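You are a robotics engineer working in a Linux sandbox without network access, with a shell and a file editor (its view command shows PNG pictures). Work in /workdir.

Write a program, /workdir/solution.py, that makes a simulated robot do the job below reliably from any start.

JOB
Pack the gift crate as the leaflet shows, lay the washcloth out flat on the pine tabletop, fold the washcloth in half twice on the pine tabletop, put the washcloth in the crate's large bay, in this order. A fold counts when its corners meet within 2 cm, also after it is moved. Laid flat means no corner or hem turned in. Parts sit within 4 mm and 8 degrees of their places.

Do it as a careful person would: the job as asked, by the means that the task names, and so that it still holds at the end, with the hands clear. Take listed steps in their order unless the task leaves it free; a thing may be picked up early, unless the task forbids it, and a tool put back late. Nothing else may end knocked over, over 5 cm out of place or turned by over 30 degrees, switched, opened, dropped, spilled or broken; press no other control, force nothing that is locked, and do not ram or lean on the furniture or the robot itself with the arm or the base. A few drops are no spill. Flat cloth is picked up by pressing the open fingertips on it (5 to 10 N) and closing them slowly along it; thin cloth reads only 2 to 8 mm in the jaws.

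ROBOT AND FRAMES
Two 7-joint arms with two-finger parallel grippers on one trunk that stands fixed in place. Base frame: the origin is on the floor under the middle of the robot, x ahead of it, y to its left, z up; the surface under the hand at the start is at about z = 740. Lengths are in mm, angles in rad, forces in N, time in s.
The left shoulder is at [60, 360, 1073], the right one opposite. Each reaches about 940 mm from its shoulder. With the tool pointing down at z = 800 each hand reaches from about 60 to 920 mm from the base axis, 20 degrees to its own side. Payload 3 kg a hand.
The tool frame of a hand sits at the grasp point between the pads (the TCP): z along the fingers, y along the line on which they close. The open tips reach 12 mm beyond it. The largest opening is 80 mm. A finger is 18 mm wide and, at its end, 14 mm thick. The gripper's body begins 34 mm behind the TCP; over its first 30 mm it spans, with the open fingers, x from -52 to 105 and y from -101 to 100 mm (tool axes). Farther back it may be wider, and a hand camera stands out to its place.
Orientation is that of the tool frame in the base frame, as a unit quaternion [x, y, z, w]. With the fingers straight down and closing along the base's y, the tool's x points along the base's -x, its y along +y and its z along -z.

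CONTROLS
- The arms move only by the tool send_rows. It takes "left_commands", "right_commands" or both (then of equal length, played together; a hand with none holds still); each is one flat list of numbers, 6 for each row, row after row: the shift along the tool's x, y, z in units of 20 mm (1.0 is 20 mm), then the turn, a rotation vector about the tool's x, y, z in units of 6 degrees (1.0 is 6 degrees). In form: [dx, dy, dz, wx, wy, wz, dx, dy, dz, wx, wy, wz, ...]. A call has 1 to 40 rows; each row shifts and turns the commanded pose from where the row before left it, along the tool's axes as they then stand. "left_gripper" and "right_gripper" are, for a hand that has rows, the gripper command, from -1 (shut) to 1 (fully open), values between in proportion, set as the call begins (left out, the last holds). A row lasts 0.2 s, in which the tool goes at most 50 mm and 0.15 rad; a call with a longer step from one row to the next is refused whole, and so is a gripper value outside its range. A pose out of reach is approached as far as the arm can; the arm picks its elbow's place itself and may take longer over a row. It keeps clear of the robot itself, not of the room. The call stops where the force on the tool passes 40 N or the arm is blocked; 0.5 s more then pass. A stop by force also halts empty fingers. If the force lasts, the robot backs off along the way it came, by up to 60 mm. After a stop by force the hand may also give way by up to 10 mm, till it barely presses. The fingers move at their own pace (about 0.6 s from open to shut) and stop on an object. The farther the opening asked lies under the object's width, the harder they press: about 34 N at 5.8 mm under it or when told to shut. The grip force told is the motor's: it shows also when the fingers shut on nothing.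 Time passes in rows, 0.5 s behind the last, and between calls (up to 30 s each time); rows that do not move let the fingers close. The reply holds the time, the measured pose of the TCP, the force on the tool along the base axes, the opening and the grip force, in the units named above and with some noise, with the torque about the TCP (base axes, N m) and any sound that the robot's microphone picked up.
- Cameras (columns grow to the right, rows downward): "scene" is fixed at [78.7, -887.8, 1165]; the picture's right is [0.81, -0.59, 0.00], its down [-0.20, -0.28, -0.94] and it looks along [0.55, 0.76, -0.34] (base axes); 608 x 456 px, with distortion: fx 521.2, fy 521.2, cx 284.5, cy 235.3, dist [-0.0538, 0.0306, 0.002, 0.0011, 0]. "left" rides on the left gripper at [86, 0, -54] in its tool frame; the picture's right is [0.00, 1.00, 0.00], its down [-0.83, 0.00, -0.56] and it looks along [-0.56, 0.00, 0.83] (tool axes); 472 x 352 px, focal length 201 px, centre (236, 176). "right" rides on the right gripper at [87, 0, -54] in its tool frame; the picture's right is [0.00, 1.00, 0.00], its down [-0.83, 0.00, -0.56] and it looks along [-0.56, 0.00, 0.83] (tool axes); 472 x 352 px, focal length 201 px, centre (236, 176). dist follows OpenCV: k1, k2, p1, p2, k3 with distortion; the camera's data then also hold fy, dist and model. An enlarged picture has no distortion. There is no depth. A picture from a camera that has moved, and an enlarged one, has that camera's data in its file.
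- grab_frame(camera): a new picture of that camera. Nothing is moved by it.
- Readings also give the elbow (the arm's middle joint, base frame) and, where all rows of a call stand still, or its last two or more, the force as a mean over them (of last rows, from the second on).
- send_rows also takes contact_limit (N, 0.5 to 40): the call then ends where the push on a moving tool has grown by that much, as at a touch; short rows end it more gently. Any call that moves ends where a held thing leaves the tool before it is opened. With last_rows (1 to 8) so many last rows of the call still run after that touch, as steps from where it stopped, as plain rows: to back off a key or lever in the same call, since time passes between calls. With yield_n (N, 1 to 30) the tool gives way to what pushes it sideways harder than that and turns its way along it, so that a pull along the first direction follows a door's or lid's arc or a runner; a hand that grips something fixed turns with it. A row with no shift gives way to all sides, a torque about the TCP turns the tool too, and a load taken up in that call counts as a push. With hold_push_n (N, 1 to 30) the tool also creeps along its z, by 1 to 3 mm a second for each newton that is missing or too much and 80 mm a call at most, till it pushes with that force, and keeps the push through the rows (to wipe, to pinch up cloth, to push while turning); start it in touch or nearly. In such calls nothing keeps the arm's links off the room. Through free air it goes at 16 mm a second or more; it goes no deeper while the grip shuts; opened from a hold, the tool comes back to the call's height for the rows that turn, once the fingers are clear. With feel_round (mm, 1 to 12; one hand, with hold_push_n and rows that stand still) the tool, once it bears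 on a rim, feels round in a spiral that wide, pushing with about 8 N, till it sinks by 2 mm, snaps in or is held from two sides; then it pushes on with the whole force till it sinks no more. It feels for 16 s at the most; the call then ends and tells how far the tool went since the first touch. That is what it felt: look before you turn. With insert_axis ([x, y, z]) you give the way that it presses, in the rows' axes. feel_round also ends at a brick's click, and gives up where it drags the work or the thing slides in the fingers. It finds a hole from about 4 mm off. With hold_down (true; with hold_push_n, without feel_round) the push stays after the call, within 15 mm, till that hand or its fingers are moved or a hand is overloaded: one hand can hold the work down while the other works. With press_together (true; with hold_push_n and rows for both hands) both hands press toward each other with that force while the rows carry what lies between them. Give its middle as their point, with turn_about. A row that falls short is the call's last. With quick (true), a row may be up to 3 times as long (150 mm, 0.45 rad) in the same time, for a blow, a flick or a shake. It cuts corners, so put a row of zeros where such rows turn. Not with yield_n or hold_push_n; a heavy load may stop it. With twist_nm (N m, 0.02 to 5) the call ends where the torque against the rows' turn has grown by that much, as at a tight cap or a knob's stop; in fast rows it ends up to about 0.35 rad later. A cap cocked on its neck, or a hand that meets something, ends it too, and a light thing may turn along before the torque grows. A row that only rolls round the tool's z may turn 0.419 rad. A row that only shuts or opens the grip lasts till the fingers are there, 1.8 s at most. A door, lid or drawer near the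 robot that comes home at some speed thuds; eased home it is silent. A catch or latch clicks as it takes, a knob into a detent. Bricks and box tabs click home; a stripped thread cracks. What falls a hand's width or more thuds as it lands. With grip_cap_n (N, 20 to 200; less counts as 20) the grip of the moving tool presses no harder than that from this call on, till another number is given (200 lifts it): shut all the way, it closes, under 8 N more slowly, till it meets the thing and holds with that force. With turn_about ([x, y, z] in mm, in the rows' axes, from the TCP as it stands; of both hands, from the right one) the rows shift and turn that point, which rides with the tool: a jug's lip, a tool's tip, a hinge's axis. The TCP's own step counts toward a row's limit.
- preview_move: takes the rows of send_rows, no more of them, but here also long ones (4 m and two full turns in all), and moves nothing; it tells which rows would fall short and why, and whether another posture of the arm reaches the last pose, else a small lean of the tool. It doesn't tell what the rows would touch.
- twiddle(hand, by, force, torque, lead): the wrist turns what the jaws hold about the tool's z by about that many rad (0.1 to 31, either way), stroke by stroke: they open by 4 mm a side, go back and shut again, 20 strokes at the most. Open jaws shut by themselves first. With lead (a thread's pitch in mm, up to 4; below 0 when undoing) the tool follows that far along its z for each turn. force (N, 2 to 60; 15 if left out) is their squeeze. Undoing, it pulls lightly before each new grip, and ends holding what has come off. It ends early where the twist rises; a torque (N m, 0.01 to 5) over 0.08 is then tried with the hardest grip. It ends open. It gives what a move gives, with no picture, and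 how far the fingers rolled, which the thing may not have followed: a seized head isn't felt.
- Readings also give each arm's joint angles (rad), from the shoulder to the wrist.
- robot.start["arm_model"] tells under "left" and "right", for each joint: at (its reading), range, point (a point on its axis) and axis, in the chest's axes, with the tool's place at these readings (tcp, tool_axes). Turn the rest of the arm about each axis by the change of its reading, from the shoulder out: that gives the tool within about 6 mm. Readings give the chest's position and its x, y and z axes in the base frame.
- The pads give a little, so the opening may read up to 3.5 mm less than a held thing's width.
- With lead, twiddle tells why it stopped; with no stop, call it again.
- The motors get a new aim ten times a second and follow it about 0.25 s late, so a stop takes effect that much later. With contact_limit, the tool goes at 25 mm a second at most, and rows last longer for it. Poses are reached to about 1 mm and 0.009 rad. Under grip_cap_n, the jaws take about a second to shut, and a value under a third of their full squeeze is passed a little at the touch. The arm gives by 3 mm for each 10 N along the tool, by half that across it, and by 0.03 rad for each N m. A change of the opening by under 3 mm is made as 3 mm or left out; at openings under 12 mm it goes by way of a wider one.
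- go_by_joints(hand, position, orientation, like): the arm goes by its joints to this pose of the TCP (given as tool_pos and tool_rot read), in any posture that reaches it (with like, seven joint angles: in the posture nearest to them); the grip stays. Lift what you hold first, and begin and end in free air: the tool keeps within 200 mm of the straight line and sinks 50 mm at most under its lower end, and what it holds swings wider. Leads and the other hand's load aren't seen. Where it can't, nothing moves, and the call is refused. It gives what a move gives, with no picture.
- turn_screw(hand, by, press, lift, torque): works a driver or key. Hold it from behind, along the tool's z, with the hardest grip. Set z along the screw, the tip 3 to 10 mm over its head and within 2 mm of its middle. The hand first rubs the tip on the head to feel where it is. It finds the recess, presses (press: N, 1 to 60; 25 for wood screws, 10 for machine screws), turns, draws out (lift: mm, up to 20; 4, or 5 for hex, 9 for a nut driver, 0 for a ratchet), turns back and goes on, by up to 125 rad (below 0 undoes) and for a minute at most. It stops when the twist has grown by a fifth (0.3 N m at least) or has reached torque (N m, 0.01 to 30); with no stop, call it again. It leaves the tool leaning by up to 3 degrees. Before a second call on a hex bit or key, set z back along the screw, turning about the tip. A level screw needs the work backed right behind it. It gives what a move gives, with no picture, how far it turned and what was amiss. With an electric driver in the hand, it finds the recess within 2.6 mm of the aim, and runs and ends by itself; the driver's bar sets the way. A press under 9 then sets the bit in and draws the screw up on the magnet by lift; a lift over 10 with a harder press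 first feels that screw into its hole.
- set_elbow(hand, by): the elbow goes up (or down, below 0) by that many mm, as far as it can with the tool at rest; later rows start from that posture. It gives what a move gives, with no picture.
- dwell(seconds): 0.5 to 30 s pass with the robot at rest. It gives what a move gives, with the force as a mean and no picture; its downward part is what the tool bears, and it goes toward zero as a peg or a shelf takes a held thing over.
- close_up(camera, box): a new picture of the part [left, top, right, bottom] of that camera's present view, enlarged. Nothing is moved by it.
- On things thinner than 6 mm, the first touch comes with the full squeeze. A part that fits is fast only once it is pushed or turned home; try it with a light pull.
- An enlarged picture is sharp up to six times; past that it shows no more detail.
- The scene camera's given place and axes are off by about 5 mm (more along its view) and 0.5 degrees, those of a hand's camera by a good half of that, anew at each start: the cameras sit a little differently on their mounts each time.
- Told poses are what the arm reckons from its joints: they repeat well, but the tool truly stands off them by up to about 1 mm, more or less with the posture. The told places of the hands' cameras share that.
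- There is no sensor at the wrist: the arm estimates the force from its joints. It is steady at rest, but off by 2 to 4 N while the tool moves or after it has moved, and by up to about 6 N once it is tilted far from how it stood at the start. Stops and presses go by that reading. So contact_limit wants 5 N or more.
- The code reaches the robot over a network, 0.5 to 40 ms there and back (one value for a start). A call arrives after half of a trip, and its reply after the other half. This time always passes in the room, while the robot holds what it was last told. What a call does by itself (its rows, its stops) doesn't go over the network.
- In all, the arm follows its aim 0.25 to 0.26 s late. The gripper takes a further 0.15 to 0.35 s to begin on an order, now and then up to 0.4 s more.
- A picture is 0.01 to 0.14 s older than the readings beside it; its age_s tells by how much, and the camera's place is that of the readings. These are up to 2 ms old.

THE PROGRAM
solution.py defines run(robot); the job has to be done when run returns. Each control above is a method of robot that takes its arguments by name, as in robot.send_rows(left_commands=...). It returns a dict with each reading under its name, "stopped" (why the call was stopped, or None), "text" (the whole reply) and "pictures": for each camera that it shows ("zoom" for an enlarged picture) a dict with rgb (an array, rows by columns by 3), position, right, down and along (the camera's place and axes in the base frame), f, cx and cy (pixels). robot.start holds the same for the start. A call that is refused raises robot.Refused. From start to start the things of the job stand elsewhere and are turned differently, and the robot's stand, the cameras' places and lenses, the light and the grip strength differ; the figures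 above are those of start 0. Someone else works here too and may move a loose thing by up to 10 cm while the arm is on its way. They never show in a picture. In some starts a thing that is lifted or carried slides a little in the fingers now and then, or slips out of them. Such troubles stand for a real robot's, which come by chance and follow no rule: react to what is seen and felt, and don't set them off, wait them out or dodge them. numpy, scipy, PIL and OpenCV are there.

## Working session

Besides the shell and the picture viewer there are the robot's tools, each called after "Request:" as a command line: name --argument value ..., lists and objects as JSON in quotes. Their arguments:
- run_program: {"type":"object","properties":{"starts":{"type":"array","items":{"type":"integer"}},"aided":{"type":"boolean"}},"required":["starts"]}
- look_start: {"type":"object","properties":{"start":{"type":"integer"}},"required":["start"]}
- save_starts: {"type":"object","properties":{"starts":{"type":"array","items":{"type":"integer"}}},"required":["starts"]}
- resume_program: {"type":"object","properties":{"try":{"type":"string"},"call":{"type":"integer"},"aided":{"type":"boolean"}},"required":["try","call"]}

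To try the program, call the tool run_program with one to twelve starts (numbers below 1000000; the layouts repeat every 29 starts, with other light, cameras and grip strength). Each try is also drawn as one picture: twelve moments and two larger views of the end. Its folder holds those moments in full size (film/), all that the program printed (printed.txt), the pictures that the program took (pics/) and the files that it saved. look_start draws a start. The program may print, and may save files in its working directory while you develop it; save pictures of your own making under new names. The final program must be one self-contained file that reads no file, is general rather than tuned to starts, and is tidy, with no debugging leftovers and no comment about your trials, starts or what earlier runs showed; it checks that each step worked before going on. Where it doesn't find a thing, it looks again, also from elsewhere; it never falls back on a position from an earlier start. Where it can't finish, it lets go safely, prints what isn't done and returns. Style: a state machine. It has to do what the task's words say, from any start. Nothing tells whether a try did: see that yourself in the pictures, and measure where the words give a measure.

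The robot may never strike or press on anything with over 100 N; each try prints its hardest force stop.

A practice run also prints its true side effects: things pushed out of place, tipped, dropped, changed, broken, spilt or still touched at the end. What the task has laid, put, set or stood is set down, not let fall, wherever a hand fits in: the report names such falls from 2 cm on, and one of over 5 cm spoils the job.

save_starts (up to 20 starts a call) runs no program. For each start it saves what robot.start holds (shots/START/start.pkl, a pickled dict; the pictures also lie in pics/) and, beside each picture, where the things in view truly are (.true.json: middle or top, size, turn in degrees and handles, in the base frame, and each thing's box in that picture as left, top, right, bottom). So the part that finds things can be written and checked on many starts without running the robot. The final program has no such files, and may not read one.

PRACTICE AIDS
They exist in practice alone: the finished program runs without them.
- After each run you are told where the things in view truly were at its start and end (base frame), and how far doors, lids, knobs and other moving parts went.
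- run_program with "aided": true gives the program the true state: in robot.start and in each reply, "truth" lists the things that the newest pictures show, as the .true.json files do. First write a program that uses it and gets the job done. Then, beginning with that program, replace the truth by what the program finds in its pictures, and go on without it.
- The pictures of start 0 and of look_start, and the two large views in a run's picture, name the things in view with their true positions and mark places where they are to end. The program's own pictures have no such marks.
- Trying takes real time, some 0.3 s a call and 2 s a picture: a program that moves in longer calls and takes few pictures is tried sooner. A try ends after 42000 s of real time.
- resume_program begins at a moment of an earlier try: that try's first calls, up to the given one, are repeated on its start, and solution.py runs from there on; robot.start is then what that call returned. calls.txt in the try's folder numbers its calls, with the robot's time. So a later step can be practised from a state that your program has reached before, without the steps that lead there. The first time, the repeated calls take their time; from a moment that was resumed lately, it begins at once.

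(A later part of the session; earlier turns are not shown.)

```bash
cd /workdir && cat src/c_things.py src/d_plan.py
```

```text
# ---------------------------------------------------------------- bodies that may be in the way

class Solid:
    """An upright box on the table, with its corners rounded and its top domed as far as told."""

    def __init__(self, spot, middle, half, top, rounding=0.0, dome=0.0):
        self.spot, self.middle, self.half, self.top, self.rounding, self.dome = spot, middle, half, top, rounding, dome

    def distance(self, points):
        own = own_frame(points, self.spot)
        aside = box_distance(own[..., :2] - self.middle, self.half, self.rounding) + self.dome
        above = own[..., 2] - self.top + self.dome
        return np.hypot(np.maximum(aside, 0), np.maximum(above, 0)) + np.minimum(np.maximum(aside, above), 0) - self.dome


class Table:
    """The tabletop, by its near, right and left edges."""

    def __init__(self, near, right, left):
        self.near, self.right, self.left = near, right, left

    def distance(self, points):
        return points[..., 2] - TABLE_Z

    def holds(self, xy):
        return (xy[..., 0] > self.near) & (xy[..., 1] > self.right) & (xy[..., 1] < self.left)


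class Leaflet:
    """The sheet that leans back behind the crate."""
    SLANT, HEIGHT = 0.506, 265.0

    def __init__(self, foot, left_end):
        self.foot, self.left_end = foot, left_end

    def distance(self, points):
        height = points[..., 2] - TABLE_Z
        before = (self.foot + self.SLANT * height - points[..., 0]) / np.hypot(1, self.SLANT)
        return np.maximum.reduce([before, points[..., 1] - self.left_end, height - self.HEIGHT])


class Gripper:
    """A hand as boxes in its tool frame: three for each finger, then body, camera, camera arm and wrist."""

    def __init__(self, pose, gap):
        finger = np.array([[(-9, 0, -7), (9, 14.5, TIP)], [(-10, 4, -20), (10, 21, -7)], [(-11, 4, -34), (11, 27, -20)]])
        finger += [0, gap / 2, 0]
        rest = [[(-45, -102, -126), (36, 102, -34)], [(67, -17, -73), (105, 17, -35)],
                [(30, -8, -100), (70, 8, -55)], [(-60, -60, -260), (60, 60, -126)]]
        self.pose, self.boxes = pose, np.sort(np.vstack([finger, finger * [1, -1, 1], rest]), 1)

    def distance(self, points):
        own = (points - self.pose.pos) @ self.pose.rot
        return np.min([box_distance(own - box.mean(0), (box[1] - box[0]) / 2) for box in self.boxes], 0)

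    @classmethod
    @functools.cache
    def skin(cls, gap):
        """Points all over the hand, in the tool frame."""
        points = []
        for low, high in cls(None, gap).boxes:
            spacing = min(high - low) / 3.5
            inside = np.array(list(itertools.product(*(np.linspace(a, b, int((b - a) / spacing) + 2)
                                                       for a, b in zip(low, high)))))
            points.append(inside[np.any((inside == low)[:, :2], 1) | np.any(inside == high, 1)])
        return np.vstack(points)


def clearance(points, bodies):
    return np.min([body.distance(points) for body in bodies], 0)


def in_sight(view, outline, spot, bodies):
    """The strokes of an outline that none of the bodies hides."""
    if not bodies:
        return outline
    points = placed(outline.mean(1), spot)
    back = view.pos - points
    far = np.linalg.norm(back, axis=1, keepdims=True)
    shares = (4.0 + np.linspace(0, 1, 40) * np.minimum(far - 44.0, 160.0)) / far
    return outline[clearance(points[:, None] + back[:, None] * shares[..., None], bodies).min(1) > 1.0]


# ---------------------------------------------------------------- the parts

class Part:
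    """A thing to be packed. Its own frame stands in the middle of its foot."""
    grips = ()          # (yaw of the hand from the part's, width in the jaws, cost)
    yaws = (0.0,)       # the turns to try when looking for it
    swatches = ()       # (colour, point at which it shows from any side)
    pitches = 0.0, -10.0, 10.0, -20.0, 20.0, -30.0, -40.0      # of the hand that grips it
    sure_score = 0.72   # of its pattern
    grip_along = 0.0    # how far along its x it is gripped
    steady = 6.0        # the tilt from which it still settles on its foot

    def __init__(self, name, seat):
        self.name, self.seat = name, np.array(seat, float)
        self.spot, self.packed = None, False
        self.posture = self     # or how it lies, once it has toppled

    def find(self, views, palettes, grid, floor, likelihood):
        """How surely (1 is sure) and where the part's colours show best on the grid."""
        layers = [(mosaic(views, [palette[colour] for palette in palettes], grid.level(floor + height)), weights)
                  for height, colour, weights in self.pattern()]
        found, score = match(grid, layers, self.radius + 14, self.yaws, likelihood)
        return score / self.sure_score, np.r_[found, floor]

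    def shows_at(self, view, palette, spot):
        """How well the part's colours show at the spot, from 0 to 1."""
        return np.mean([view.sample(placed(ring(point[:2], 3.0, point[2], 6), spot), palette[colour])
                        for colour, point in self.swatches] or 1.0)

    def sight(self, view, spot, bodies=()):
        return view, tones(view), in_sight(view, self.outline(own_frame(view.pos, spot)), spot, bodies)

    def measure(self, views, spot, bodies=(), reaches=(5.0, 2.5, 1.2)):
        leeway = (8.0, 8.0, 10.0 if len(self.yaws) > 1 else 1e-3)
        return fit_spot([self.sight(view, spot, bodies) for view in views], spot, reaches, leeway)

    def hull(self, margin=0.0):
        """Points round its foot and its top."""
        return np.vstack([strokes(rectangle((0, 0), np.add(self.half, margin), height), 8.0, closed=True)[:, 0]
                          for height in (0, self.height)])


class RoundPart(Part):
    barrels = ()        # (radius, from, to) of its upright walls
    marks = ()          # (radius, height) of the lines that run round it

    @property
    def half(self):
        return self.radius, self.radius

    @property
    def grips(self):
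        return [(yaw, 2 * self.radius, 0.0) for yaw in range(0, 360, 15)]

    def solids(self, spot):
        return [Solid(spot, (0, 0), (radius, radius), top, radius) for radius, _, top in self.barrels]

    def outline(self, eye):
        toward, far = bearing(eye), np.linalg.norm(eye[:2])
        lines = [ring((0, 0), self.barrels[-1][0] - 0.3, self.height, 20)]
        if far > 2 * self.radius:
            lines += [ring((0, 0), radius, height, 10, toward - 65, 130) for radius, height in self.marks]
            for (radius, low, high), side in itertools.product(self.barrels, (-1, 1)):
                flank = radius * heading(toward + side * np.degrees(np.arccos(radius / far)))
                lines.append(strokes([np.r_[flank, low], np.r_[flank, high]], 5.0, trim=2.0))
        return np.vstack(lines)


class Bottle(RoundPart):
    radius, height, grip_height, lying_grip = 17.0, 84.0, 54.0, 22.0
    barrels = (17.0, 0.0, 60.0), (11.2, 70.0, 84.0)
    marks = (17.0, 0.5), (17.0, 14.0), (17.0, 48.0)
    swatches = [("white", (0, 0, 83))] * 2 + [("orange", np.r_[13 * heading(turn), 58]) for turn in range(0, 360, 90)]

    def pattern(self):
        return (84, "white", disc(0, 9, 0.6)), (84, "white", disc(15, 20, -0.4)), (62, "orange", disc(11, 16, 0.6))


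class Balm(RoundPart):
    radius, height, grip_height, lying_grip = 9.7, 58.0, 46.0, 16.5
    barrels = (9.5, 0.0, 32.0), (9.7, 32.0, 58.0)
    marks = (9.5, 0.3), (9.7, 32.0)
    swatches = ("white", (0, 0, 56)), ("red", (0, 0, 8))

    def pattern(self):
        return ((58, "white", disc(0, 8, 0.8)), (58, "white", disc(13, 19, -0.8)), (8, "red", disc(0, 9, 0.6)),
                (50, "orange", disc(11, 18, -0.6)))


class Ball(RoundPart):
    radius, height, grip_height, lying_grip, steady = 24.0, 51.0, 31.5, 28.0, 16.0

    def __init__(self, colour, seat):
        super().__init__(colour + " ball", seat)
        self.colour = colour
        self.swatches = [(colour, np.r_[12 * heading(turn), 28]) for turn in range(0, 360, 90)]

    def pattern(self):
        return (25.5, self.colour, disc(0, 21, 1.0)), (25.5, self.colour, disc(28, 36, -0.8))

    def solids(self, spot):
        return [Solid(spot, (0, 0), self.half, self.height, self.radius, 23.0)]

    def outline(self, eye):
        middle = UP * self.height / 2
        back, far = unit(eye - middle), np.linalg.norm(eye - middle)
        aside = unit(np.cross(UP + [1e-3, 0, 0], back))
        circle = ring((0, 0), self.radius * np.sqrt(1 - (self.radius / far) ** 2), self.radius ** 2 / far, 36)
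        return middle + circle @ np.array([aside, np.cross(back, aside), back])


class Soap(Part):
    half, radius, height, grip_height, lying_grip = (28.0, 12.0), 30.0, 40.0, 34.0, 22.0
    grips = (0, 24.0, 0.0), (180, 24.0, 0.0), (90, 56.0, 4.0), (270, 56.0, 4.0)
    yaws = tuple(range(0, 180, 10))
    swatches = ("pale", (-21, 0, 38)), ("pale", (21, 0, 38))
    sure_score, steady = 0.55, 11.0
    BAND, EDGE = 12.0, 3.0

    def pattern(self):
        return ((40, "pale", patch((26, 10), 0, (-99, 0), 1.85)), (40, "pale", patch((10, 10), 0, (-99, 0), -1.3)),
                (40, "pale", patch(self.half, 0, (2, 8), -0.7)))

    def solids(self, spot):
        return [Solid(spot, (0, 0), self.half, self.height, self.EDGE)]

    def outline(self, eye):
        core = np.vstack([rectangle((0, 0), np.subtract(self.half, self.EDGE), height)
                          for height in (self.EDGE, self.height - self.EDGE)])
        lines = [silhouette(core, eye, self.EDGE)]
        face = np.sign(eye[1]) * self.half[1]
        for x in (-self.BAND, self.BAND):
            lines.append(strokes([(x, -10, self.height), (x, 10, self.height)], 2.5))
            if abs(eye[1]) > 0.3 * eye[2]:
                lines.append(strokes([(x, face, 3), (x, face, self.height - 3)]))
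        return np.vstack(lines)


class Divider(Part):
    half, radius, height, grip_height = (97.0, 2.5), 97.0, 52.0, 46.0
    grips = (0, 5.0, 0.0), (180, 5.0, 0.0)
    yaws = tuple(range(-90, 90, 3))
    pitches = 0.0, -10.0, 10.0, -20.0
    sure_score = 0.3
    REST = 5.0          # how high its rest holds it
    SHOULDER = 35.0
    PROFILE = (97, 0), (97, SHOULDER), (38, SHOULDER), (26, 52), (-26, 52), (-38, SHOULDER), (-97, SHOULDER), (-97, 0)

    def pattern(self):
        return ((12, "brown", patch((96, 2), 0, (-99, 0), 0.3)), (27, "brown", patch((96, 2), 0, (-99, 0), 0.5)),
                (47, "brown", patch((30, 2), 0, (-99, 0), 0.2)), (16, "brown", patch((85, 12), 0, (15, 23), -0.7)))

    def solids(self, spot):
        return [Solid(spot, (0, 0), (half, 2.5), top) for half, top in ((97, self.SHOULDER), (36, 44), (30, 52))]

    def rest(self):
        """The plate with a pair of posts at each end that it stands on."""
        spot = np.r_[self.spot[:3], 0.0]
        return [Solid(spot, (0, 0), (70, 20), self.REST)] + [Solid(spot, (x, 0), (8, 14), 19.0) for x in (-57, 57)]

    def outline(self, eye):
        """From the side its near face shows; from above, both edges of the near shoulder and of the tab."""
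        def face(y, profile):
            return strokes([(x, y, z) for x, z in profile], trim=1.5)

        if abs(eye[1]) > 0.1 * eye[2]:
            return face(2.5 * np.sign(eye[1]), self.PROFILE)
        profile = np.array(self.PROFILE) * [np.sign(eye[0]), 1]
        return np.vstack([face(y, level) for y in (-2.5, 2.5) for level in (profile[1:3], profile[3:5])])


class Toppled(Part):
    """A part that has fallen over. Its frame stands under its middle, with x toward the part's top."""
    yaws = tuple(range(0, 360, 10))
    pitches = tuple(range(-60, 35, 5))

    def __init__(self, part, tilt=90.0):
        self.part, self.name, self.tilt = part, part.name, tilt
        self.half, self.height = (part.height / 2, part.half[0]), 2 * part.half[1]
        self.radius, self.grips = np.hypot(*self.half), [(turn, 2 * part.half[0], 0.0) for turn in (0, 180)]
        self.grip_along, self.grip_height = 0.0 if isinstance(part, Ball) else part.grip_height - self.half[0], part.lying_grip

    @property
    def spot(self):
        return self.part.spot

    @spot.setter
    def spot(self, spot):
        self.part.spot = spot

    def solids(self, spot):
        return [Solid(spot, (0, 0), self.half, self.height)]


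def silhouette(corners, eye, rounding):
    """The outline of a convex body with rounded edges, from the corners of its core."""
    flat = (corners[:, :2] - eye[:2]) / (eye[2] - corners[:, 2:])
    line = strokes(corners[cv2.convexHull(flat.astype(np.float32), returnPoints=False)[:, 0]], closed=True)
    outward = np.cross(line[:, 1] - line[:, 0], eye - line[:, 0])
    return line + rounding * (outward / np.linalg.norm(outward, axis=1, keepdims=True))[:, None]


def leaflet_parts():
    """The parts in the leaflet's order, each with its seat in the crate's frame (x, y, yaw, height of its foot)."""
    return [Divider("divider", (32, 0, 90, 5.5)),
            Soap("soap", (128, -52, 90, 24)), Balm("lip balm", (128, 16, 0, 24)), Bottle("bottle", (128, 66, 0, 24)),
            Ball("blue", (68, 0, 0, 24)), Ball("green", (68, -63, 0, 24)), Ball("pink", (68, 63, 0, 24))]


# ---------------------------------------------------------------- the crate

class Crate:
    """The crate with its white insert; x runs from the large bay to the insert."""
    HALF, INNER, RIM, FLOOR, INSERT = (164.0, 104.0), (158.0, 98.0), 40.0, 5.0, 35.0
    BAY, BAY_HALF = (-64.5, 0.0), (92.5, 97.0)
    POCKETS = {Soap: ((13.0, 29.0), 0.0), Balm: ((10.5, 10.5), 10.5), Bottle: ((18.0, 18.0), 18.0),
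               Ball: ((21.25, 21.25), 21.25)}

    def __init__(self, parts):
        self.parts, self.spot = parts, None

    def pockets(self):
        """Middle, half size and rounding of the pockets that are still empty."""
        return [(part.seat[:2], *self.POCKETS[type(part)]) for part in self.parts
                if type(part) in self.POCKETS and not part.packed]

    def spot_of(self, seat):
        return np.r_[placed(np.r_[seat[:2], 0.0], self.spot)[:2], self.spot[2] + seat[2], seat[3]]

    def insert_hull(self):
        return placed(rectangle((92, 0), (76, 108), self.RIM), self.spot)

    def solids(self):
        walls = [((x, 0), (3, 104)) for x in (-161, 161)] + [((0, y), (164, 3)) for y in (-101, 101)]
        return ([Solid(self.spot, middle, half, self.RIM) for middle, half in walls]
                + [Solid(self.spot, (99, 0), (60, 98), self.INSERT)]
                + [Solid(self.spot, (32, y), (7.5, 3.5), 38.0) for y in (-94.5, 94.5)])

    def contents(self, but=None):
        return [solid for part in self.parts if part.packed and part is not but for solid in part.solids(self.spot_of(part.seat))]

    def find(self, view, grid):
        """Where the insert shows best on the grid, or None."""
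        points = grid.level(self.INSERT)
        shown = (view.shows(points, 2.0) & ~view.behind_fingers(points))[..., None]
        tone = view.sample(points, tones(view))
        rims, rand = edge_directions(tone[..., 0], 0.01) * shown, edge_directions(-tone[..., 2], 0.02) * shown

        def across(shapes, axis):
            def weights(xy):
                distance = np.min([box_distance(xy - middle, half, rounding) for middle, half, rounding in shapes], 0)
                near = np.exp(-0.5 * (distance / grid.step) ** 2)
                return near * np.gradient(distance, grid.step, axis=axis) / near.sum()
            return weights

        pairs = [(rand, [((98, 0), (58, 96), 0.0)])] + ([(rims, self.pockets())] if self.pockets() else [])
        layers = [(np.float32(edges[..., axis]), across(shapes, axis)) for edges, shapes in pairs for axis in (0, 1)]
        found, score = match(grid, layers, 190.0, np.arange(-30.0, 31.0, 2.0))
        return np.r_[found, 0.0] if score > 0.2 * len(pairs) else None

    def sight(self, view, spot, bodies=()):
        """The edges at which a bright top meets a darker wall or pocket."""
        lines = [ring(middle, rounding, self.INSERT, int(1.4 * rounding)) if rounding
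                 else strokes(rectangle(middle, half, self.INSERT), closed=True, trim=2.0)
                 for middle, half, rounding in self.pockets()]
        walls = np.vstack([strokes(rectangle((0, 0), self.INNER, self.RIM - 0.3), 10.0, closed=True, trim=4.0),
                           strokes(rectangle((0, 0), self.HALF, self.RIM - 0.3)[::-1], 10.0, closed=True, trim=4.0)])
        back = own_frame(view.pos, spot) - walls[:, 0]
        along = (walls[:, 1] - walls[:, 0]) / np.linalg.norm(walls[:, 1] - walls[:, 0], axis=1, keepdims=True)
        lines.append(walls[np.cross(along, back)[:, 2] > 0.25 * back[:, 2]])
        return view, brightness(view), in_sight(view, np.vstack(lines), spot, bodies)

    def measure(self, view, screens, reach):
        """Its spot, from its own edges and those of the packed parts; screens(part) are what may hide that part."""
        sights = [self.sight(view, self.spot, screens(None))]
        for part in self.parts[1:]:
            if part.packed:
                _, image, outline = part.sight(view, self.spot_of(part.seat), screens(part) + self.solids())
                sights.append((view, image, placed(outline, part.seat) - UP * TABLE_Z))
        return fit_spot(sights, self.spot, (reach, 0.6 * reach, 1.5), np.multiply((0.4, 0.4, 0.08), reach))

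    def calibrate(self, views, bodies):
        """From views all round the insert: the crate's spot, the camera's error on its mount, and the fit's share."""
        def place(trial, view, own):
            view.correct(trial[3:])
            return placed(own, np.r_[trial[:3], 0.0])

        sights = [self.sight(view, self.spot, own) for view, own in zip(views, bodies)]
        found, share = fit_outline(sights, place, np.r_[self.spot[:3], np.zeros(6)], (10, 10, 6, 4, 2, 1.2, 1.2),
                                   np.r_[30.0, 30.0, 10.0, [5.0] * 3, [0.01] * 3])
        return np.r_[found[:3], 0.0], found[3:], share


# ---------------------------------------------------------------- planning grips and ways

def grip_pose(part, spot, yaw, pitch):
    return Pose(placed((part.grip_along, 0, part.grip_height), spot), yaw, heading(yaw) * pitch)


def grips_at(hand, part, spot, bodies, play, pitches=None, grips=None):
    """The grips that fit at a spot with the jaws `play` wider than the part: (pitch, width) -> [(cost, pose)]."""
    bodies = [body for body in bodies if body.distance(at(spot, 30.0)) < 240.0]
    found = {}
    for pitch, (turn, width, cost) in itertools.product(pitches or part.pitches, grips or part.grips):
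        for yaw in allowed_yaws(hand, spot, spot[2] + turn, margin=max(14.0, abs(pitch) - 30)):
            pose, skin = grip_pose(part, spot, yaw, pitch), Gripper.skin(width + play)
            spare = min(reach_left(hand, pose), reach_left(hand, pose.shifted(UP * 90)))
            if spare < 0:
                continue
            room = np.min(clearance(pose.place(skin), bodies) / np.where(skin[:, 2] > -34, 1.0, 2.5))
            if room > 0.5:
                total = cost + 30 * np.exp(-room / 2.5) + 6 * np.exp(-spare / 8) + abs(pitch) / 10
                found.setdefault((pitch, width), []).append((total, pose))
    return found


class Transfer:
    """How one hand takes a part and how it leaves it; the last transfer of a part brings it to its seat."""
    TAKE_PLAY, LEAVE_PLAY = 16.0, 5.0
    HAND_COSTS = {"right": 0.0, "left": 6.0}

    def __init__(self, hand, part, goal, grip, take, leave, final=False):
        self.hand, self.part, self.goal, self.final, (self.pitch, self.width) = hand, part, goal, final, grip
        self.take, self.leave = take[1], leave[1]
        self.cost = self.HAND_COSTS[hand] + take[0] + leave[0] + abs(self.take.yaw - self.leave.yaw) / 90

    @classmethod
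    def level(cls, part, spots, bodies, final=False):
        """The ways of bringing a part to one of the spots as it stands or lies."""
        for hand in HANDS:
            takes = grips_at(hand, part, part.spot, bodies, cls.TAKE_PLAY)
            for spot in spots if takes else ():
                leaves = grips_at(hand, part, spot, bodies, cls.LEAVE_PLAY if final else cls.TAKE_PLAY, {pitch for pitch, _ in takes})
                yield from (cls(hand, part, spot, grip, take, leave, final)
                            for grip in takes for take in takes[grip] for leave in leaves.get(grip, ()))

    @classmethod
    def righting(cls, toppled, start, spots, bodies):
        """The ways of standing a toppled part on one of the spots, by a turn about the line on which the jaws close."""
        part = toppled.part
        for hand, (turn, width, _) in itertools.product(HANDS, toppled.grips[:2]):
            sense, round_about = (-1 if turn else 1), [(yaw, width, 0.0) for yaw in range(0, 360, 20)]
            takes = grips_at(hand, toppled, start, bodies, cls.TAKE_PLAY, grips=[(turn, width, 0.0)])
            pairs = [(grip, pitch, short) for grip in takes for pitch in range(-85, 50, 5)
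                     if -3 < (short := toppled.tilt - sense * (pitch - grip[0])) < part.steady]
            for spot in spots if pairs else ():
                leaves = grips_at(hand, part, spot, bodies, cls.TAKE_PLAY, {pitch for _, pitch, _ in pairs}, round_about)
                yield from (cls(hand, toppled, spot, grip, take, (cost + 8 * abs(short) / part.steady, pose))
                            for grip, pitch, short in pairs for take in takes[grip]
                            for cost, pose in leaves.get((pitch, width), ()))


class Hold:
    """How a part sits in a hand: its own frame in the tool's."""

    def __init__(self, rot, pos):
        self.rot, self.pos = rot, pos

    @classmethod
    def of(cls, spot, pose):
        return cls(pose.rot.T @ about_z(spot[2]), pose.rot.T @ (at(spot, spot[3]) - pose.pos))

    def in_tool(self, points):
        return np.asarray(points, float) @ self.rot.T + self.pos

    def pose_for(self, spot, yaw_near):
        """The tool pose that stands the part upright at the spot."""
        rot = about_z(spot[2]) @ self.rot.T
        return Pose.from_matrix(at(spot, spot[3]) - rot @ self.pos, rot, yaw_near)


def route(start, goal, skin, bodies, room=14.0):
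    """Waypoints that go up, across at the lowest height that leaves room, and down."""
    ends = [start.pos[2] - TABLE_Z, goal.pos[2] - TABLE_Z]
    count = int(np.linalg.norm(goal.pos - start.pos) / 12 + abs(goal.yaw - start.yaw) / 7) + 2
    for height in np.arange(min(ends), max(max(ends), 300.0) + 20.0, 20.0):
        a, b = start.raised_to(max(height, ends[0])), goal.raised_to(max(height, ends[1]))
        if all(clearance(a.toward(b, share).place(skin), bodies).min() > room for share in np.linspace(0, 1, count)):
            break
    return [a] * bool(height > ends[0]) + [b] * bool(height > ends[1]) + [goal]
```

```bash
cd /workdir && cat src/e_scene.py src/f_pack.py
```

```text
# ---------------------------------------------------------------- what is known of the table

class Scene:
    """What has been seen so far, and the moves that keep clear of it."""
    REST_POSES = {"left": Pose(at((450, 380), 320), 0, (-14, 0)), "right": Pose(at((420, -560), 300), 20)}

    def __init__(self, arms):
        self.arms, self.parts = arms, leaflet_parts()
        self.crate = Crate(self.parts)
        self.table = self.leaflet = None
        self.rest = []      # on which the divider stood
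        self.white = {hand: np.zeros(3) for hand in HANDS}
        self.calibrated = set()

    def loose(self, but=None):
        return [part for part in self.parts if not part.packed and part.spot is not None and but not in (part, part.posture)]

    def fixtures(self):
        found = [body for body in (self.table, self.leaflet, *self.rest) if body]
        return found if self.crate.spot is None else found + self.crate.solids() + self.crate.contents()

    def bodies(self, but=None):
        return self.fixtures() + [solid for part in self.loose(but) for solid in part.posture.solids(part.spot)]

    def screens(self, hand, but=None):
        """What may hide an edge from a hand's camera."""
        return ([Gripper(self.arms.pose(hand), self.arms.gap(hand))] + self.crate.contents(but)
                + [solid for part in self.loose(but) for solid in part.posture.solids(part.spot)])

    def travel(self, hand, goal, load=(), **options):
        """Take a hand, and the points of its load, to a pose over everything that is in the way."""
        skin = np.vstack([Gripper.skin(round(self.arms.gap(hand))), np.reshape(load, (-1, 3))])
        bodies = self.bodies(but=options.pop("but", None))
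        for _ in range(4):      # the arm may fall a little short on the way and still reach the goal
            way = route(self.arms.pose(hand), goal, skin, bodies) if bodies else [goal]
            stopped = self.arms.move({hand: way}, **options)
            if stopped != "out of reach":
                break
        if stopped:
            raise Trouble(f"the {hand} hand was stopped on its way: {stopped}")

    def park(self, hand):
        if np.linalg.norm(self.arms.pose(hand).pos - self.REST_POSES[hand].pos) > 20:
            self.travel(hand, self.REST_POSES[hand])
            self.arms.relax(hand)

    def view_of(self, hand, points, turn, distance, pitch=0.0, aside=(0.0, 0.0)):
        """Go and take a picture of the points; `turn` is the hand's yaw from the direction of its arm."""
        target = np.mean(points, 0) + np.r_[aside, 0.0]
        yaw = bearing(target - SHOULDER[hand]) + (turn if hand == "right" else -turn)
        self.park(other(hand))
        self.travel(hand, viewing_pose(hand, target, yaw, distance, pitch), gap=80, rest=1)
        return self.arms.look(hand, points)

    def find_crate(self):
        """Look over the table from one place after another until the insert shows."""
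        grid = Grid((330, -480), (960, 380), 2.0)
        self.park("left")
        for xy in ((620, -120), (690, -20), (540, -220), (690, -260), (540, 20)):
            self.travel("right", Pose(at(xy, 340)), gap=80)
            self.arms.relax("right")
            view = self.arms.look("right")
            spot = self.crate.find(view, grid)
            if spot is not None:
                self.crate.spot = spot
                return view
        raise Trouble("the crate is nowhere to be seen")

    def calibrate(self, hand):
        """Learn how the hand's camera sits on its mount, and what white looks like to it."""
        views, screens = [], []
        for turn, distance, aside in ((-30, 220, (-30, 50)), (0, 200, (0, -110)), (90, 220, (-110, 0)),
                                      (180, 200, (-20, 60)), (180, 220, (-30, -100))):
            aside = np.multiply(aside, (1, 1 if hand == "right" else -1))
            views.append(self.view_of(hand, self.crate.insert_hull(), turn, distance, aside=aside))
            screens.append(self.screens(hand))
        spot, mount, share = self.crate.calibrate(views, screens)
        if share < 0.6:
            raise Trouble("the pictures of the crate do not agree")
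        seam = placed(strokes([(98, -85, Crate.INSERT), (98, 85, Crate.INSERT)]), spot)
        insert = np.median([view.sample(seam, tones(view)).reshape(-1, 3) for view in views], (0, 1))
        self.white[hand] = insert * [0, 1, 1] + [0.0, -0.05, 0.1]       # the insert is a little warmer than white
        self.crate.spot, self.arms.mount[hand] = spot, mount
        self.calibrated.add(hand)

    def find_bounds(self, views):
        """The table's edges and the leaflet, from where the pine ends."""
        x, y = self.crate.spot[:2]
        views = views + [self.view_of("right", rectangle((x + 110, y + 20), (200, 200), TABLE_Z), 75, 320)]
        palettes = [colours(view, self.white["right"]) for view in views]

        def edge(low, high, axis, sign, colour="pine", slant=None):
            grid = Grid(low, high, 2.0)
            points = grid.level(0.0)
            if slant:
                points[..., 2] += (points[..., 0] - slant) / Leaflet.SLANT
            shown = mosaic(views, [np.ones_like(palette[colour]) for palette in palettes], points)
            share = mosaic(views, [palette[colour] for palette in palettes], points).sum(1 - axis)
            seen = shown.sum(1 - axis) > 10
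            places = np.moveaxis(grid.xy, axis, 0)[seen, 0, axis]
            place, rise = border(places, sign * share[seen] / shown.sum(1 - axis)[seen]) if seen.any() else (0, 0)
            if rise < 0.15:
                raise Trouble("an edge of the table or the leaflet does not show")
            return place

        near = edge((x - 350, y - 300), (x - 120, y + 400), 0, 1)
        right = edge((near + 20, y - 520), (near + 330, y - 200), 1, 1)
        left = edge((near + 20, y + 300), (near + 450, y + 650), 1, -1)
        foot = edge((x + 90, right + 50), (x + 330, right + 230), 0, -1)
        end = edge((foot + 25, right + 300), (foot + 70, right + 600), 1, -1, "white", foot)
        self.table, self.leaflet = Table(near, right, left), Leaflet(foot, end)

    def sight_left_edge(self):
        """Measure the table's left edge closely, since the fingers will work right beside it."""
        self.park("left")
        line = strokes([at((self.table.near + ahead, self.table.left), -2.0) for ahead in (20, 380)], 10.0)
        view = self.arms.look("left", line[:, 0], 20.0)
        shift, _ = fit_outline([(view, tones(view), line)], lambda trial, _, own: own + (0, trial[0], 0), [0.0], (10, 4, 2), 10.0)
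        self.table.left += shift[0]

    def sight_crate(self, hand, reach=4.0, load=()):
        """Measure the crate anew from where the hand is; returns whether it stands within `reach` of where it stood."""
        view = self.arms.look(hand, self.crate.insert_hull())
        spot, share = self.crate.measure(view, lambda part: self.screens(hand, but=part) + list(load), reach)
        if share > 0.45:
            self.crate.spot = spot
        return share > 0.45

    def floors(self, grid, part):
        """The heights at which a loose part may stand, each with where on the grid."""
        points = grid.level(0.0)
        own = own_frame(points, self.crate.spot)[..., :2]
        beside = self.table.holds(grid.xy) & (box_distance(own, Crate.HALF) > 5) & (self.leaflet.distance(points) > 0)
        if isinstance(part, Divider):
            return [(part.REST, beside), (Crate.INSERT + 3, box_distance(own - (96, 0), (45, 70)) < 0)]
        sunk = np.any([box_distance(own - middle, half, rounding) < 9 - min(part.half)
                       for middle, half, rounding in self.crate.pockets()], 0)
        return [(0.0, beside), (Crate.FLOOR, box_distance(own - Crate.BAY, Crate.BAY_HALF) < -5), (part.seat[3], sunk),
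                (Crate.INSERT, (box_distance(own - (98, 0), (60, 98)) < 0) & ~sunk)]

    def free_spots(self, part, in_bay=False, count=8):
        """Spots in the large bay, or on the table to the crate's right, that are far from everything but the part."""
        table, bay = self.table, placed(np.r_[Crate.BAY, 0.0], self.crate.spot)[:2]
        grid = Grid(bay - 50, bay + 51, 10.0) if in_bay else Grid(
            (table.near + 60, table.right + 60), (self.leaflet.foot, self.crate.spot[1] - Crate.HALF[1]), 10.0)
        room = clearance(grid.level(10.0), [body for body in self.bodies(but=part) if body is not table])
        spots = []
        while len(spots) < count and room.max() > 38:
            xy = grid.xy.reshape(-1, 2)[np.argmax(room)]
            room[np.linalg.norm(grid.xy - xy, axis=-1) < 45] = 0
            spots.append(np.r_[xy, self.crate.spot[2], Crate.FLOOR * in_bay])
        return spots

    def survey(self, beside=-245.0):
        """Two pictures of the table to one side of the crate, and the grid that they cover."""
        middle = self.crate.spot[:2] + (-20, beside)
        area = np.vstack([rectangle(middle, (215, 135), TABLE_Z + height) for height in (0, 50)])
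        views = [self.view_of("right", area, 80 * (beside < 0), 340, -15, (aside, 0)) for aside in (60, -70)]
        return views, Grid(middle - (290, 200), middle + (290, 200), 2.0)

    def find_parts(self):
        """Look for the loose parts to the crate's right, in it and to its left, till all are found beyond doubt."""
        best = {part: (0.6, None) for part in self.parts if not part.packed}
        last = next(iter(best)).spot
        for beside in sorted((-245.0, 0.0, 240.0), key=lambda y: y if last is None else abs(self.crate.spot[1] + y - last[1])):
            views, grid = self.survey(beside)
            palettes = [colours(view, self.white["right"]) for view in views]
            for part in [part for part in best if best[part][0] < 1]:
                far = 0.0 if part.spot is None else np.linalg.norm(grid.xy - part.spot[:2], axis=-1)
                for floor, allowed in self.floors(grid, part):
                    score, spot = part.find(views, palettes, grid, floor, allowed * (1 - 0.35 * ramp(far, 110, 150)))
                    if score > best[part][0]:
                        spot, share = part.measure(views, spot)
                        best[part] = max(best[part], (min(score, share / 0.3), spot), key=lambda found: found[0])
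            if all(score >= 1 for score, _ in best.values()):
                break
        for part, (_, spot) in best.items():
            if spot is None:
                raise Trouble(f"the {part.name} is nowhere to be seen")
            part.spot = spot


# ---------------------------------------------------------------- packing the crate

class Packer:
    """The steps that bring one part after another to its seat."""
    GRIP_N, SQUEEZE = 30, 6.5       # jaws told to shut all the way would shoot a slipping ball off
    SEARCH = [np.zeros(2)] * 2 + [radius * heading(angle) for radius, step in ((1.3, 90), (2.5, 45))
                                  for angle in range(0, 360, step)]
    WIGGLE = 3.2                    # how far an end of the divider may be off its slot

    def __init__(self, scene):
        self.scene, self.arms, self.crate = scene, scene.arms, scene.crate
        self.move = self.hold = None
        self.doubted = None     # the part for whose sake the crate was last looked for anew

    def next_part(self):
        return next((part for part in self.scene.parts if not part.packed), None)

    def ways(self, part):
        """Kinds of transfer that bring the part nearer to its seat, from the most direct to the most roundabout."""
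        scene, posture = self.scene, part.posture
        bodies = scene.bodies(but=part)
        if posture is part:
            yield Transfer.level(part, [self.crate.spot_of(part.seat)], bodies, final=True)
            spots = [spot for spot in scene.free_spots(part, True, 1) if np.linalg.norm((spot - part.spot)[:2]) > 15]
            yield Transfer.level(part, spots or scene.free_spots(part, False, 2), bodies)
        else:
            free = scene.free_spots(part)
            yield Transfer.righting(posture, part.spot, free, bodies)
            turned = (spot + (0, 0, yaw, 0) for spot in free for yaw in (90, 270, 0, 180))
            handy = (spot for spot in turned if any(Transfer.righting(posture, spot, [spot], bodies)))
            yield Transfer.level(posture, list(itertools.islice(handy, 4)), bodies)
        if any(grips_at(hand, posture, part.spot, scene.fixtures(), Transfer.TAKE_PLAY) for hand in HANDS):
            for neighbour in sorted(scene.loose(but=part), key=lambda thing: np.linalg.norm((thing.spot - part.spot)[:2])):
                if neighbour.spot[3] == 0:
                    yield Transfer.level(neighbour, scene.free_spots(neighbour, True)[-3:], scene.bodies(but=neighbour))

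    def plan(self):
        """Choose the next transfer, if there is one."""
        choices = (min(ways, key=lambda way: way.cost, default=None) for ways in self.ways(self.next_part()))
        self.move = next(filter(None, choices), None)
        return self.move

    def sight_part(self):
        """Measure the part anew from just above it."""
        part, hand = self.move.part, self.move.hand
        view = self.arms.look(hand, placed(part.hull(15.0), part.spot))
        spot, share = part.measure([view], part.spot, self.scene.screens(hand, but=part), (7.0, 4.0, 2.0, 1.2))
        moved = np.linalg.norm(spot[:2] - part.spot[:2]) + abs(spot[2] - part.spot[2]) / 3
        if moved > 8 or share < 0.25 or part.shows_at(view, colours(view, self.scene.white[hand]), spot) < 0.25:
            raise Trouble(f"the {part.name} is not where it was")
        part.spot = spot

    def take_pose(self):
        part, yaw = self.move.part, self.move.take.yaw
        if len(part.yaws) > 1:
            yaw += wrap(part.spot[2] - yaw, 90)
        return grip_pose(part, part.spot, yaw, self.move.pitch)

    def pick(self):
        part, hand, arms = self.move.part, self.move.hand, self.arms
        self.scene.park(other(hand))
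        above = self.take_pose().raised_to(part.spot[3] + part.height + 32)
        self.scene.travel(hand, above, gap=self.move.width + Transfer.TAKE_PLAY, rest=1)
        self.sight_part()
        if isinstance(part, Divider) and part.spot[3] == part.REST:
            self.scene.rest = part.rest()
        take = self.take_pose()
        if arms.move({hand: [take.raised_to(part.spot[3] + part.height + 20), take]}, step=5, contact_limit=9):
            raise Trouble(f"the fingers met something above the {part.name}")
        arms.wait(hand, gap=self.move.width - self.SQUEEZE, grip_cap_n=self.GRIP_N)
        self.hold = Hold(Hold.of(part.spot, take).rot, Hold.of(part.spot, arms.pose(hand)).pos * [1, 0, 1])
        self.check_grip()
        arms.move({hand: arms.pose(hand).shifted(UP * 22)}, step=11)
        self.check_grip()

    def holding(self):
        return self.hold is not None and -4.5 < self.arms.gap(self.move.hand) - self.move.width < 3.0

    def check_grip(self):
        if not self.holding():
            raise Trouble(f"the {self.move.part.name} is not in the jaws")

    def held(self, points):
        """Points of the held part in the base frame."""
        return self.arms.pose(self.move.hand).place(self.hold.in_tool(points))

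    def held_spot(self):
        foot, ahead = self.held([(0, 0, 0), (1, 0, 0)])
        return np.r_[foot[:2], bearing(ahead - foot), foot[2] - TABLE_Z]

    def pose_over(self, spot, height, like):
        """The pose near `like` that holds the part upright over the spot, with its foot at this height."""
        yaw = bearing((like.rot @ self.hold.rot)[:, 0])
        if len(self.move.part.yaws) > 1:
            yaw += wrap(spot[2] - yaw, 180)
        return self.hold.pose_for(np.r_[spot[:2], yaw, height], like.yaw)

    def seat_pose(self, height, offset=(0.0, 0.0)):
        return self.pose_over(self.crate.spot_of(self.move.part.seat + np.r_[offset, 0.0, 0.0]), height, self.move.leave)

    def carry_to(self, pose):
        part = self.move.part
        self.scene.travel(self.move.hand, pose, self.hold.in_tool(part.hull()), but=part, step=30, rest=1)
        self.check_grip()

    def carry(self):
        part, hand = self.move.part, self.move.hand
        self.carry_to(self.seat_pose(Crate.RIM + 16))
        if not self.scene.sight_crate(hand, 5.0, part.solids(self.held_spot())) and part is not self.doubted:
            self.doubted = part
            raise Trouble("the crate does not show where it was")

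    def lower(self, pose):
        """Feel down toward the pose; returns how high the part's foot then is."""
        self.arms.move({self.move.hand: pose}, step=3, contact_limit=8)
        return self.held_spot()[3]

    def slanted(self, height, rise, along, right, left):
        """The pose that holds the divider's right end this high, its left end `rise` higher, and each so far off its slot."""
        half, pose = self.move.part.half[0], self.seat_pose(height, (right, along))
        pivot = placed((self.move.part.seat[0] + right, along - half, height), self.crate.spot)
        turn = Rotation.from_rotvec(about_z(self.crate.spot[2]) @ (rise, 0, right - left) / (2 * half)).as_matrix()
        return Pose.from_matrix(pivot + turn @ (pose.pos - pivot), turn @ pose.rot, pose.yaw)

    def ease_in(self):
        """The divider's slots leave it a millimetre: wiggle its right end in, move it up to the wall, then the left end."""
        wiggle = itertools.cycle((self.WIGGLE, -self.WIGGLE))
        stops = [(height, 17, 3.0, next(wiggle), 0) for height in np.linspace(45, 33, 8)]
        stops += [(31, 17, along, next(wiggle), 0) for along in np.linspace(2.0, -3.0, 5)] + [(29, 17, -4.0, 0, 0)]
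        stops += [(29, rise, -5.0, 0, next(wiggle)) for rise in np.linspace(16, 3, 8)]
        self.arms.move({self.move.hand: self.slanted(48, 17, 3.0, 0, 0)}, step=8)
        if self.arms.move({self.move.hand: [self.slanted(*stop) for stop in stops]}, step=1.3, contact_limit=14):
            raise Trouble("the divider has jammed")
        self.crate.spot = self.crate.spot_of(np.array([0.0, -4.5, 0.0, 0.0]))      # the wall gives way

    def insert(self):
        part, hand, seat = self.move.part, self.move.hand, self.move.part.seat
        hover, offsets = Crate.INSERT + 12, self.SEARCH
        if isinstance(part, Divider):
            self.ease_in()
            hover, offsets = 26.0, self.SEARCH[:2]
        for attempt, offset in enumerate(offsets):
            self.arms.move({hand: self.seat_pose(hover, offset)}, step=8)
            depth = self.lower(self.seat_pose(seat[3] - 6, offset))
            self.check_grip()
            if depth < seat[3] - 4:
                break       # nothing is under it
            if depth < seat[3] + (8.5 if attempt else 2):       # it may have slid down in the jaws
                self.release(Transfer.LEAVE_PLAY)
                part.spot, part.packed = self.crate.spot_of(seat), True
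                return
            hover = depth + 12
        raise Trouble(f"the {part.name} does not go in")

    def set_down(self):
        """Leave the part at a spot on its way."""
        part, leave = self.move.part, self.move.leave
        self.carry_to(leave.shifted(UP * 22))
        self.lower(leave.shifted(UP * -8))
        self.check_grip()
        if self.arms.pose(self.move.hand).pos[2] > leave.pos[2] + 14:
            raise Trouble(f"something is under the {part.name}")
        self.release(Transfer.TAKE_PLAY)
        part.spot = self.move.goal

    def release(self, play):
        hand, top = self.move.hand, self.held(self.move.part.hull())[:, 2].max() - TABLE_Z
        self.arms.wait(hand, gap=max(self.move.width + play, 13.0))
        self.hold = None
        self.arms.move({hand: self.arms.pose(hand).raised_to(top + 32)}, step=15)

    def put_back(self):
        """Stand what the hand still holds where it was taken from, and lift the hand clear."""
        if self.move is None:
            return
        part, hand = self.move.part, self.move.hand
        try:
            if self.holding():
                self.carry_to(self.pose_over(part.spot, part.spot[3] + 30, self.move.take))
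                self.lower(self.pose_over(part.spot, part.spot[3] - 8, self.move.take))
        finally:
            if self.hold is not None:
                if self.holding():
                    self.lower(self.arms.pose(hand).raised_to(part.grip_height - 4))
                part.spot = np.r_[self.held_spot()[:3], part.spot[3]]
                self.release(Transfer.LEAVE_PLAY)
            self.move = None

    def check_seats(self):
        """See that every packed part stands in its seat; one that does not counts as loose again."""
        scene = self.scene
        area = np.vstack([self.crate.insert_hull(), self.crate.insert_hull() + UP * 60])
        views = [scene.view_of("right", area, turn, 240) for turn in (170, 20)]
        scene.sight_crate("right", 7.0)
        palettes = [colours(view, scene.white["right"]) for view in views]
        for part in scene.parts:
            seat = self.crate.spot_of(part.seat)
            part.packed = max(part.shows_at(view, palette, seat) for view, palette in zip(views, palettes)) > 0.3
        if self.next_part():
            raise Trouble(f"the {self.next_part().name} is not in its seat")
```

```bash
cd /workdir && cat src/i_job.py dev/trace.py dev/hook.py
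```

```text
# ---------------------------------------------------------------- the state machine

class Job:
    """Each state is a method that returns the next state. Trouble in one leads to its recovery, a few times at most."""
    STEPS = "pack the crate", "lay the washcloth flat", "fold it once", "fold it twice", "put it in the bay"

    def __init__(self, robot):
        self.robot, self.arms = robot, Arms(robot)
        self.scene = Scene(self.arms)
        self.packer, self.folder = Packer(self.scene), Folder(self.scene)
        self.shape = None       # the washcloth as last seen
        self.steps_done = 0
        self.troubles = collections.Counter()

    def run(self):
        recovery = {
            self.find_crate: (self.find_crate, 5), self.find_parts: (self.find_crate, 3),
            self.pick: (self.put_back, 14), self.carry: (self.put_back, 12), self.insert: (self.put_back, 10),
            self.set_down: (self.put_back, 10),
            self.put_back: (self.find_crate, 5), self.check_crate: (self.find_crate, 3),
            self.spread: (self.free_hands, 16), self.shake_out: (self.free_hands, 6),
        }
        state = self.find_crate
        while state:
            try:
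                state = state()
            except (Trouble, self.robot.Refused) as trouble:
                print(f"{state.__name__}: {trouble}")
                self.troubles[state] += 1
                fallback, most = recovery.get(state, (self.free_hands, 4))
                state = fallback if self.troubles[state] <= most else self.give_up
        undone = self.STEPS[self.steps_done:]
        print("Not done: " + ", ".join(undone) if undone else "The job is done.")

    def find_crate(self):
        scene = self.scene
        views = [scene.find_crate(), self.arms.look("left")]
        if scene.table is None:
            scene.calibrate("right")
            scene.find_bounds(views + scene.survey()[0])
        else:
            scene.view_of("right", scene.crate.insert_hull(), 0, 220)
            if not scene.sight_crate("right", 7.0):
                raise Trouble("the crate does not show clearly")
        if "left" not in scene.calibrated:
            scene.calibrate("left")
            scene.sight_left_edge()
        return self.find_parts

    def find_parts(self):
        self.scene.find_parts()
        return self.pick

    def pick(self):
        if not self.packer.plan():
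            raise Trouble(f"no grip fits the {self.packer.next_part().name}")
        self.packer.pick()
        return self.carry if self.packer.move.final else self.set_down

    def set_down(self):
        self.packer.set_down()
        return self.find_parts if isinstance(self.packer.move.part, Toppled) else self.pick

    def carry(self):
        self.packer.carry()
        return self.insert

    def insert(self):
        self.packer.insert()
        return self.pick if self.packer.next_part() else self.check_crate

    def put_back(self):
        self.packer.put_back()
        return self.find_crate

    def confirm(self, step, worked=True):
        """Count the step as done, and those after it as still to do."""
        self.steps_done = self.STEPS.index(step) + bool(worked)
        if not worked:
            raise Trouble(f"it did not work to {step}")

    def check_crate(self):
        self.packer.check_seats()
        self.confirm("pack the crate")
        self.scene.park("right")
        return self.spread

    def spread(self):
        self.steps_done = 1
        self.folder.spread(self.shape or self.folder.survey())
        self.shape = self.folder.smooth()
        self.confirm("lay the washcloth flat", self.shape.is_flat())
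        return self.fold_once

    def fold_once(self):
        self.folder.fold_once(self.shape)
        self.shape = self.folder.survey(6.0)
        self.confirm("fold it once", self.shape.is_strip())
        return self.fold_twice

    def fold_twice(self):
        self.folder.fold_twice(self.shape)
        self.shape = self.folder.survey(15.0)
        self.confirm("fold it twice", self.shape.is_packet())
        return self.stow

    def stow(self):
        self.folder.stow(self.shape)
        self.shape = self.folder.view_bay()
        self.confirm("put it in the bay", self.shape.is_packet(8.0) and self.folder.in_bay(self.shape))
        return self.finish

    def free_hands(self):
        """Let go of the washcloth and go on from the shape that it has; after two failures on one shape, begin anew."""
        self.folder.let_go()
        self.shape = self.folder.survey(6.0)
        if self.shape.is_flat():
            self.confirm("lay the washcloth flat")
            return self.fold_once
        if self.shape.line[:, 1].min() < self.folder.crate_side() - 20:
            return self.shake_out
        if self.steps_done == 3 and self.shape.is_strip() and self.troubles[self.fold_twice] % 2:
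            return self.fold_twice
        if self.steps_done == 4 and self.shape.is_packet() and self.troubles[self.stow] % 2:
            return self.stow
        laid_ends = self.folder.laid_ends
        hopeful = self.troubles[self.spread] % 2 and (laid_ends is None or self.shape.shows_whole_hem(laid_ends))
        return self.spread if hopeful or not self.shape.is_crumpled() else self.shake_out

    def shake_out(self):
        self.steps_done = 1
        self.shape = self.folder.shake_out(self.shape)
        self.troubles[self.spread] += self.troubles[self.spread] % 2
        return self.spread

    def give_up(self):
        with contextlib.suppress(Trouble, self.robot.Refused):
            self.folder.let_go() if self.steps_done else self.packer.put_back()
        return self.finish

    def finish(self):
        for hand in HANDS:
            with contextlib.suppress(Trouble, self.robot.Refused):
                self.scene.park(hand)


def run(robot):
    Job(robot).run()


# ---- development tracing (not part of the final program)
import pickle as _pk, time as _tm
class Tracer:
    def __init__(s,robot):
        s.r=robot; s.start=robot.start; s.Refused=robot.Refused; s.n=0; s.seen=set(); s.truth={}; s.t0=_tm.time(); s.read=robot.start; s._tr(robot.start)
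    def _tr(s,r):
        s.last=r.get('truth') or []
        for t in s.last: s.truth[t['name']]=t
    def __getattr__(s,name):
        def f(**kw):
            try: r=getattr(s.r,name)(**kw)
            except s.r.Refused as e:
                print('   REFUSED',name,e); raise
            s.n+=1; s._tr(r)
            if name in('grab_frame','close_up'):
                p=dict(list(r['pictures'].values())[0]); p['cam']=kw['camera']; p['truth']=r.get('truth'); p['read']={k:v for k,v in s.read.items() if k not in('pictures','truth','text','arm_model')}
                p['rgb']=cv2.imencode('.png',p['rgb'])[1]
                _pk.dump(p,open('c%03d.pkl'%s.n,'wb')); print('  #%d %s %s'%(s.n,name,kw))
            elif 'time' in r:
                s.read=r
                o='  #%d t%.1f'%(s.n,r['time'])
                for h in HANDS:
                    if h+'_commands' in kw or kw.get('hand')==h:
                        a=Arms(s); a.now=r; p=a.pose(h)
                        o+=' %s[%d] %s y%.1f l%s F%s g%.1f'%(h[0].upper(),len(kw.get(h+'_commands',[]))//6,r[h+'_tool_pos'],p.yaw,np.round(p.lean,1).tolist(),np.round(a.force(h),1).tolist(),r[h+'_finger_gap'])
                o+=' '+' '.join('%s=%s'%(k,v) for k,v in kw.items() if 'comm' not in k and 'gripper' not in k)
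                if r['stopped']: o+=' STOP '+str(r['stopped'])
                ex=[l for l in r['text'].split('\n') if not l.startswith(('time','left_','right_','chest','left joints','right joints'))]
                if ex: o+=' TXT '+' | '.join(ex)
                print(o.replace(', ',','))
                for t in r.get('truth') or []:
                    if 'foot_top_z' in t:
                        k=(t['name'],tuple(t['centre']),t['yaw'],t['tilt'])
                        if k not in s.seen and s.n>3: print('        ~',t['name'],np.int32(t['centre']).tolist(),'y%d t%d'%(t['yaw'],t['tilt']))
                        s.seen.add(k)
                    if t['name']=='washcloth' and t['own_corners']!=s.__dict__.get('lc'):
                        s.lc=t['own_corners']; print('        cloth',str(np.int32(t['own_corners']).tolist()).replace(', ',','),t.get('lies_open'),t['top_z'],{k:v for k,v in t.items() if k not in('own_corners','corners','name','box','centre','top_z','lies_open')} or '')
            return r
        return f

def _pad():
    print(' '*2100)
def _start_no():
    import os,re
    m=re.search(r'start(\d+)',os.getcwd())
    return int(m.group(1))

np.set_printoptions(precision=1,suppress=True,linewidth=170,legacy='1.25')
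import functools,traceback
def _wrap(cls,name,after=None,before=None):
    f=getattr(cls,name)
    @functools.wraps(f)
    def g(s,*a,**k):
        if before: before(s,*a)
        r=f(s,*a,**k)
        if after: after(s,r,*a)
        return r
    setattr(cls,name,g)
def side(R,c,r=190):
    v=View(R.start['pictures']['scene']); px=v.pixels(c); s=r*v.f/np.linalg.norm(c-v.pos)
    try: R.close_up(camera='scene',box=[int(max(0,px[0]-s)),int(max(0,px[1]-s*.75)),int(min(607,px[0]+s)),int(min(455,px[1]+s*.75))])
    except R.Refused: pass
_O=[]
def cloth_log(R,tag,pic=True):
    t=R.truth.get('washcloth')
    if not t: return
    if pic: side(R,np.array(t['centre']),170); t=R.truth['washcloth']
    c=np.array(t['own_corners'])
    if tag=='FOLD1' or not _O:
        o=np.argsort(c[:,1]); _O[:]=sorted(o[:2],key=lambda i:c[i,2])+sorted(o[2:],key=lambda i:-c[i,2])
    c=c[_O]; I=lambda a:str(np.round(a).astype(int).tolist()).replace(' ','')
    if tag=='FOLD1': print(tag,I(c[1]-c[0]),I(c[2]-c[3]),'top',t['top_z']-740)
    elif tag=='FLAT': print(tag,t['lies_open'],t['top_z']-740)
    else: print(tag,I(c[1:]-c[0]),'max %.0f'%np.linalg.norm(c[:,None,:2]-c[:,:2],axis=2).max(),'top',t['top_z']-740)
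_wrap(Packer,'plan',lambda s,r:print('PLAN',*((r.part.name,type(r.part).__name__,r.hand,r.pitch,r.width,round(r.take.yaw),'->',round(r.leave.yaw),round(r.leave.lean@heading(r.leave.yaw)),r.final,r.goal) if r else ())))
_wrap(Packer,'lower',lambda s,r,*a:print('DEPTH',s.move.part.name,round(r,1)))
_wrap(Part,'measure',lambda s,r,*a:print('  meas',s.name,a[1],r[0],round(r[1],2)))
_wrap(Part,'shows_at',lambda s,r,*a:print('  shows',s.name,round(float(r),2)))
_wrap(Crate,'measure',lambda s,r,*a:print('  crate',r[0],round(r[1],2)))
_wrap(Crate,'calibrate',lambda s,r,*a:print('CAL',r[0],r[1][:3],np.degrees(r[1][3:]),round(r[2],2)))
_wrap(Scene,'sight_left_edge',lambda s,r,*a:print('BOUNDS',np.array(list(vars(s.table).values())+list(vars(s.leaflet).values()))))
_wrap(Cloth,'survey',lambda s,r,*a:print('SHAPE %.2f'%(r.area/SIDE**2),r.sides().round(),r.misses(r.quad()).round()))
_wrap(Cloth,'corner_at',lambda s,r,*a:print('  corner',r))
_wrap(Folder,"view_bay",lambda s,r,*a:print("INBAY %.2f"%(r.area/SIDE**2),r.sides().round(),r.misses(r.quad()).round(),s.in_bay(r)))
_wrap(Cloth,'check_hold',before=lambda s,hands,*a:print('HOLD',[s.arms.gap(h) for h in hands]))
_wrap(Cloth,'grip_faces',before=lambda s,x,n:n==4 and cloth_log(s.arms.robot,'TWIST',False))
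_wrap(Job,'confirm',before=lambda s,step,*a:Job.STEPS.index(step) and cloth_log(s.robot,(0,'FLAT','FOLD1','FOLD2','BAY')[Job.STEPS.index(step)]))
def variant(J,n): pass
def run(robot):
    try:
        J=Job(Tracer(robot)); variant(J,_start_no()); J.run()
    except Exception: print('CRASH',traceback.format_exc())
    finally: print('CPU',round(_tm.process_time())); _pad()
```

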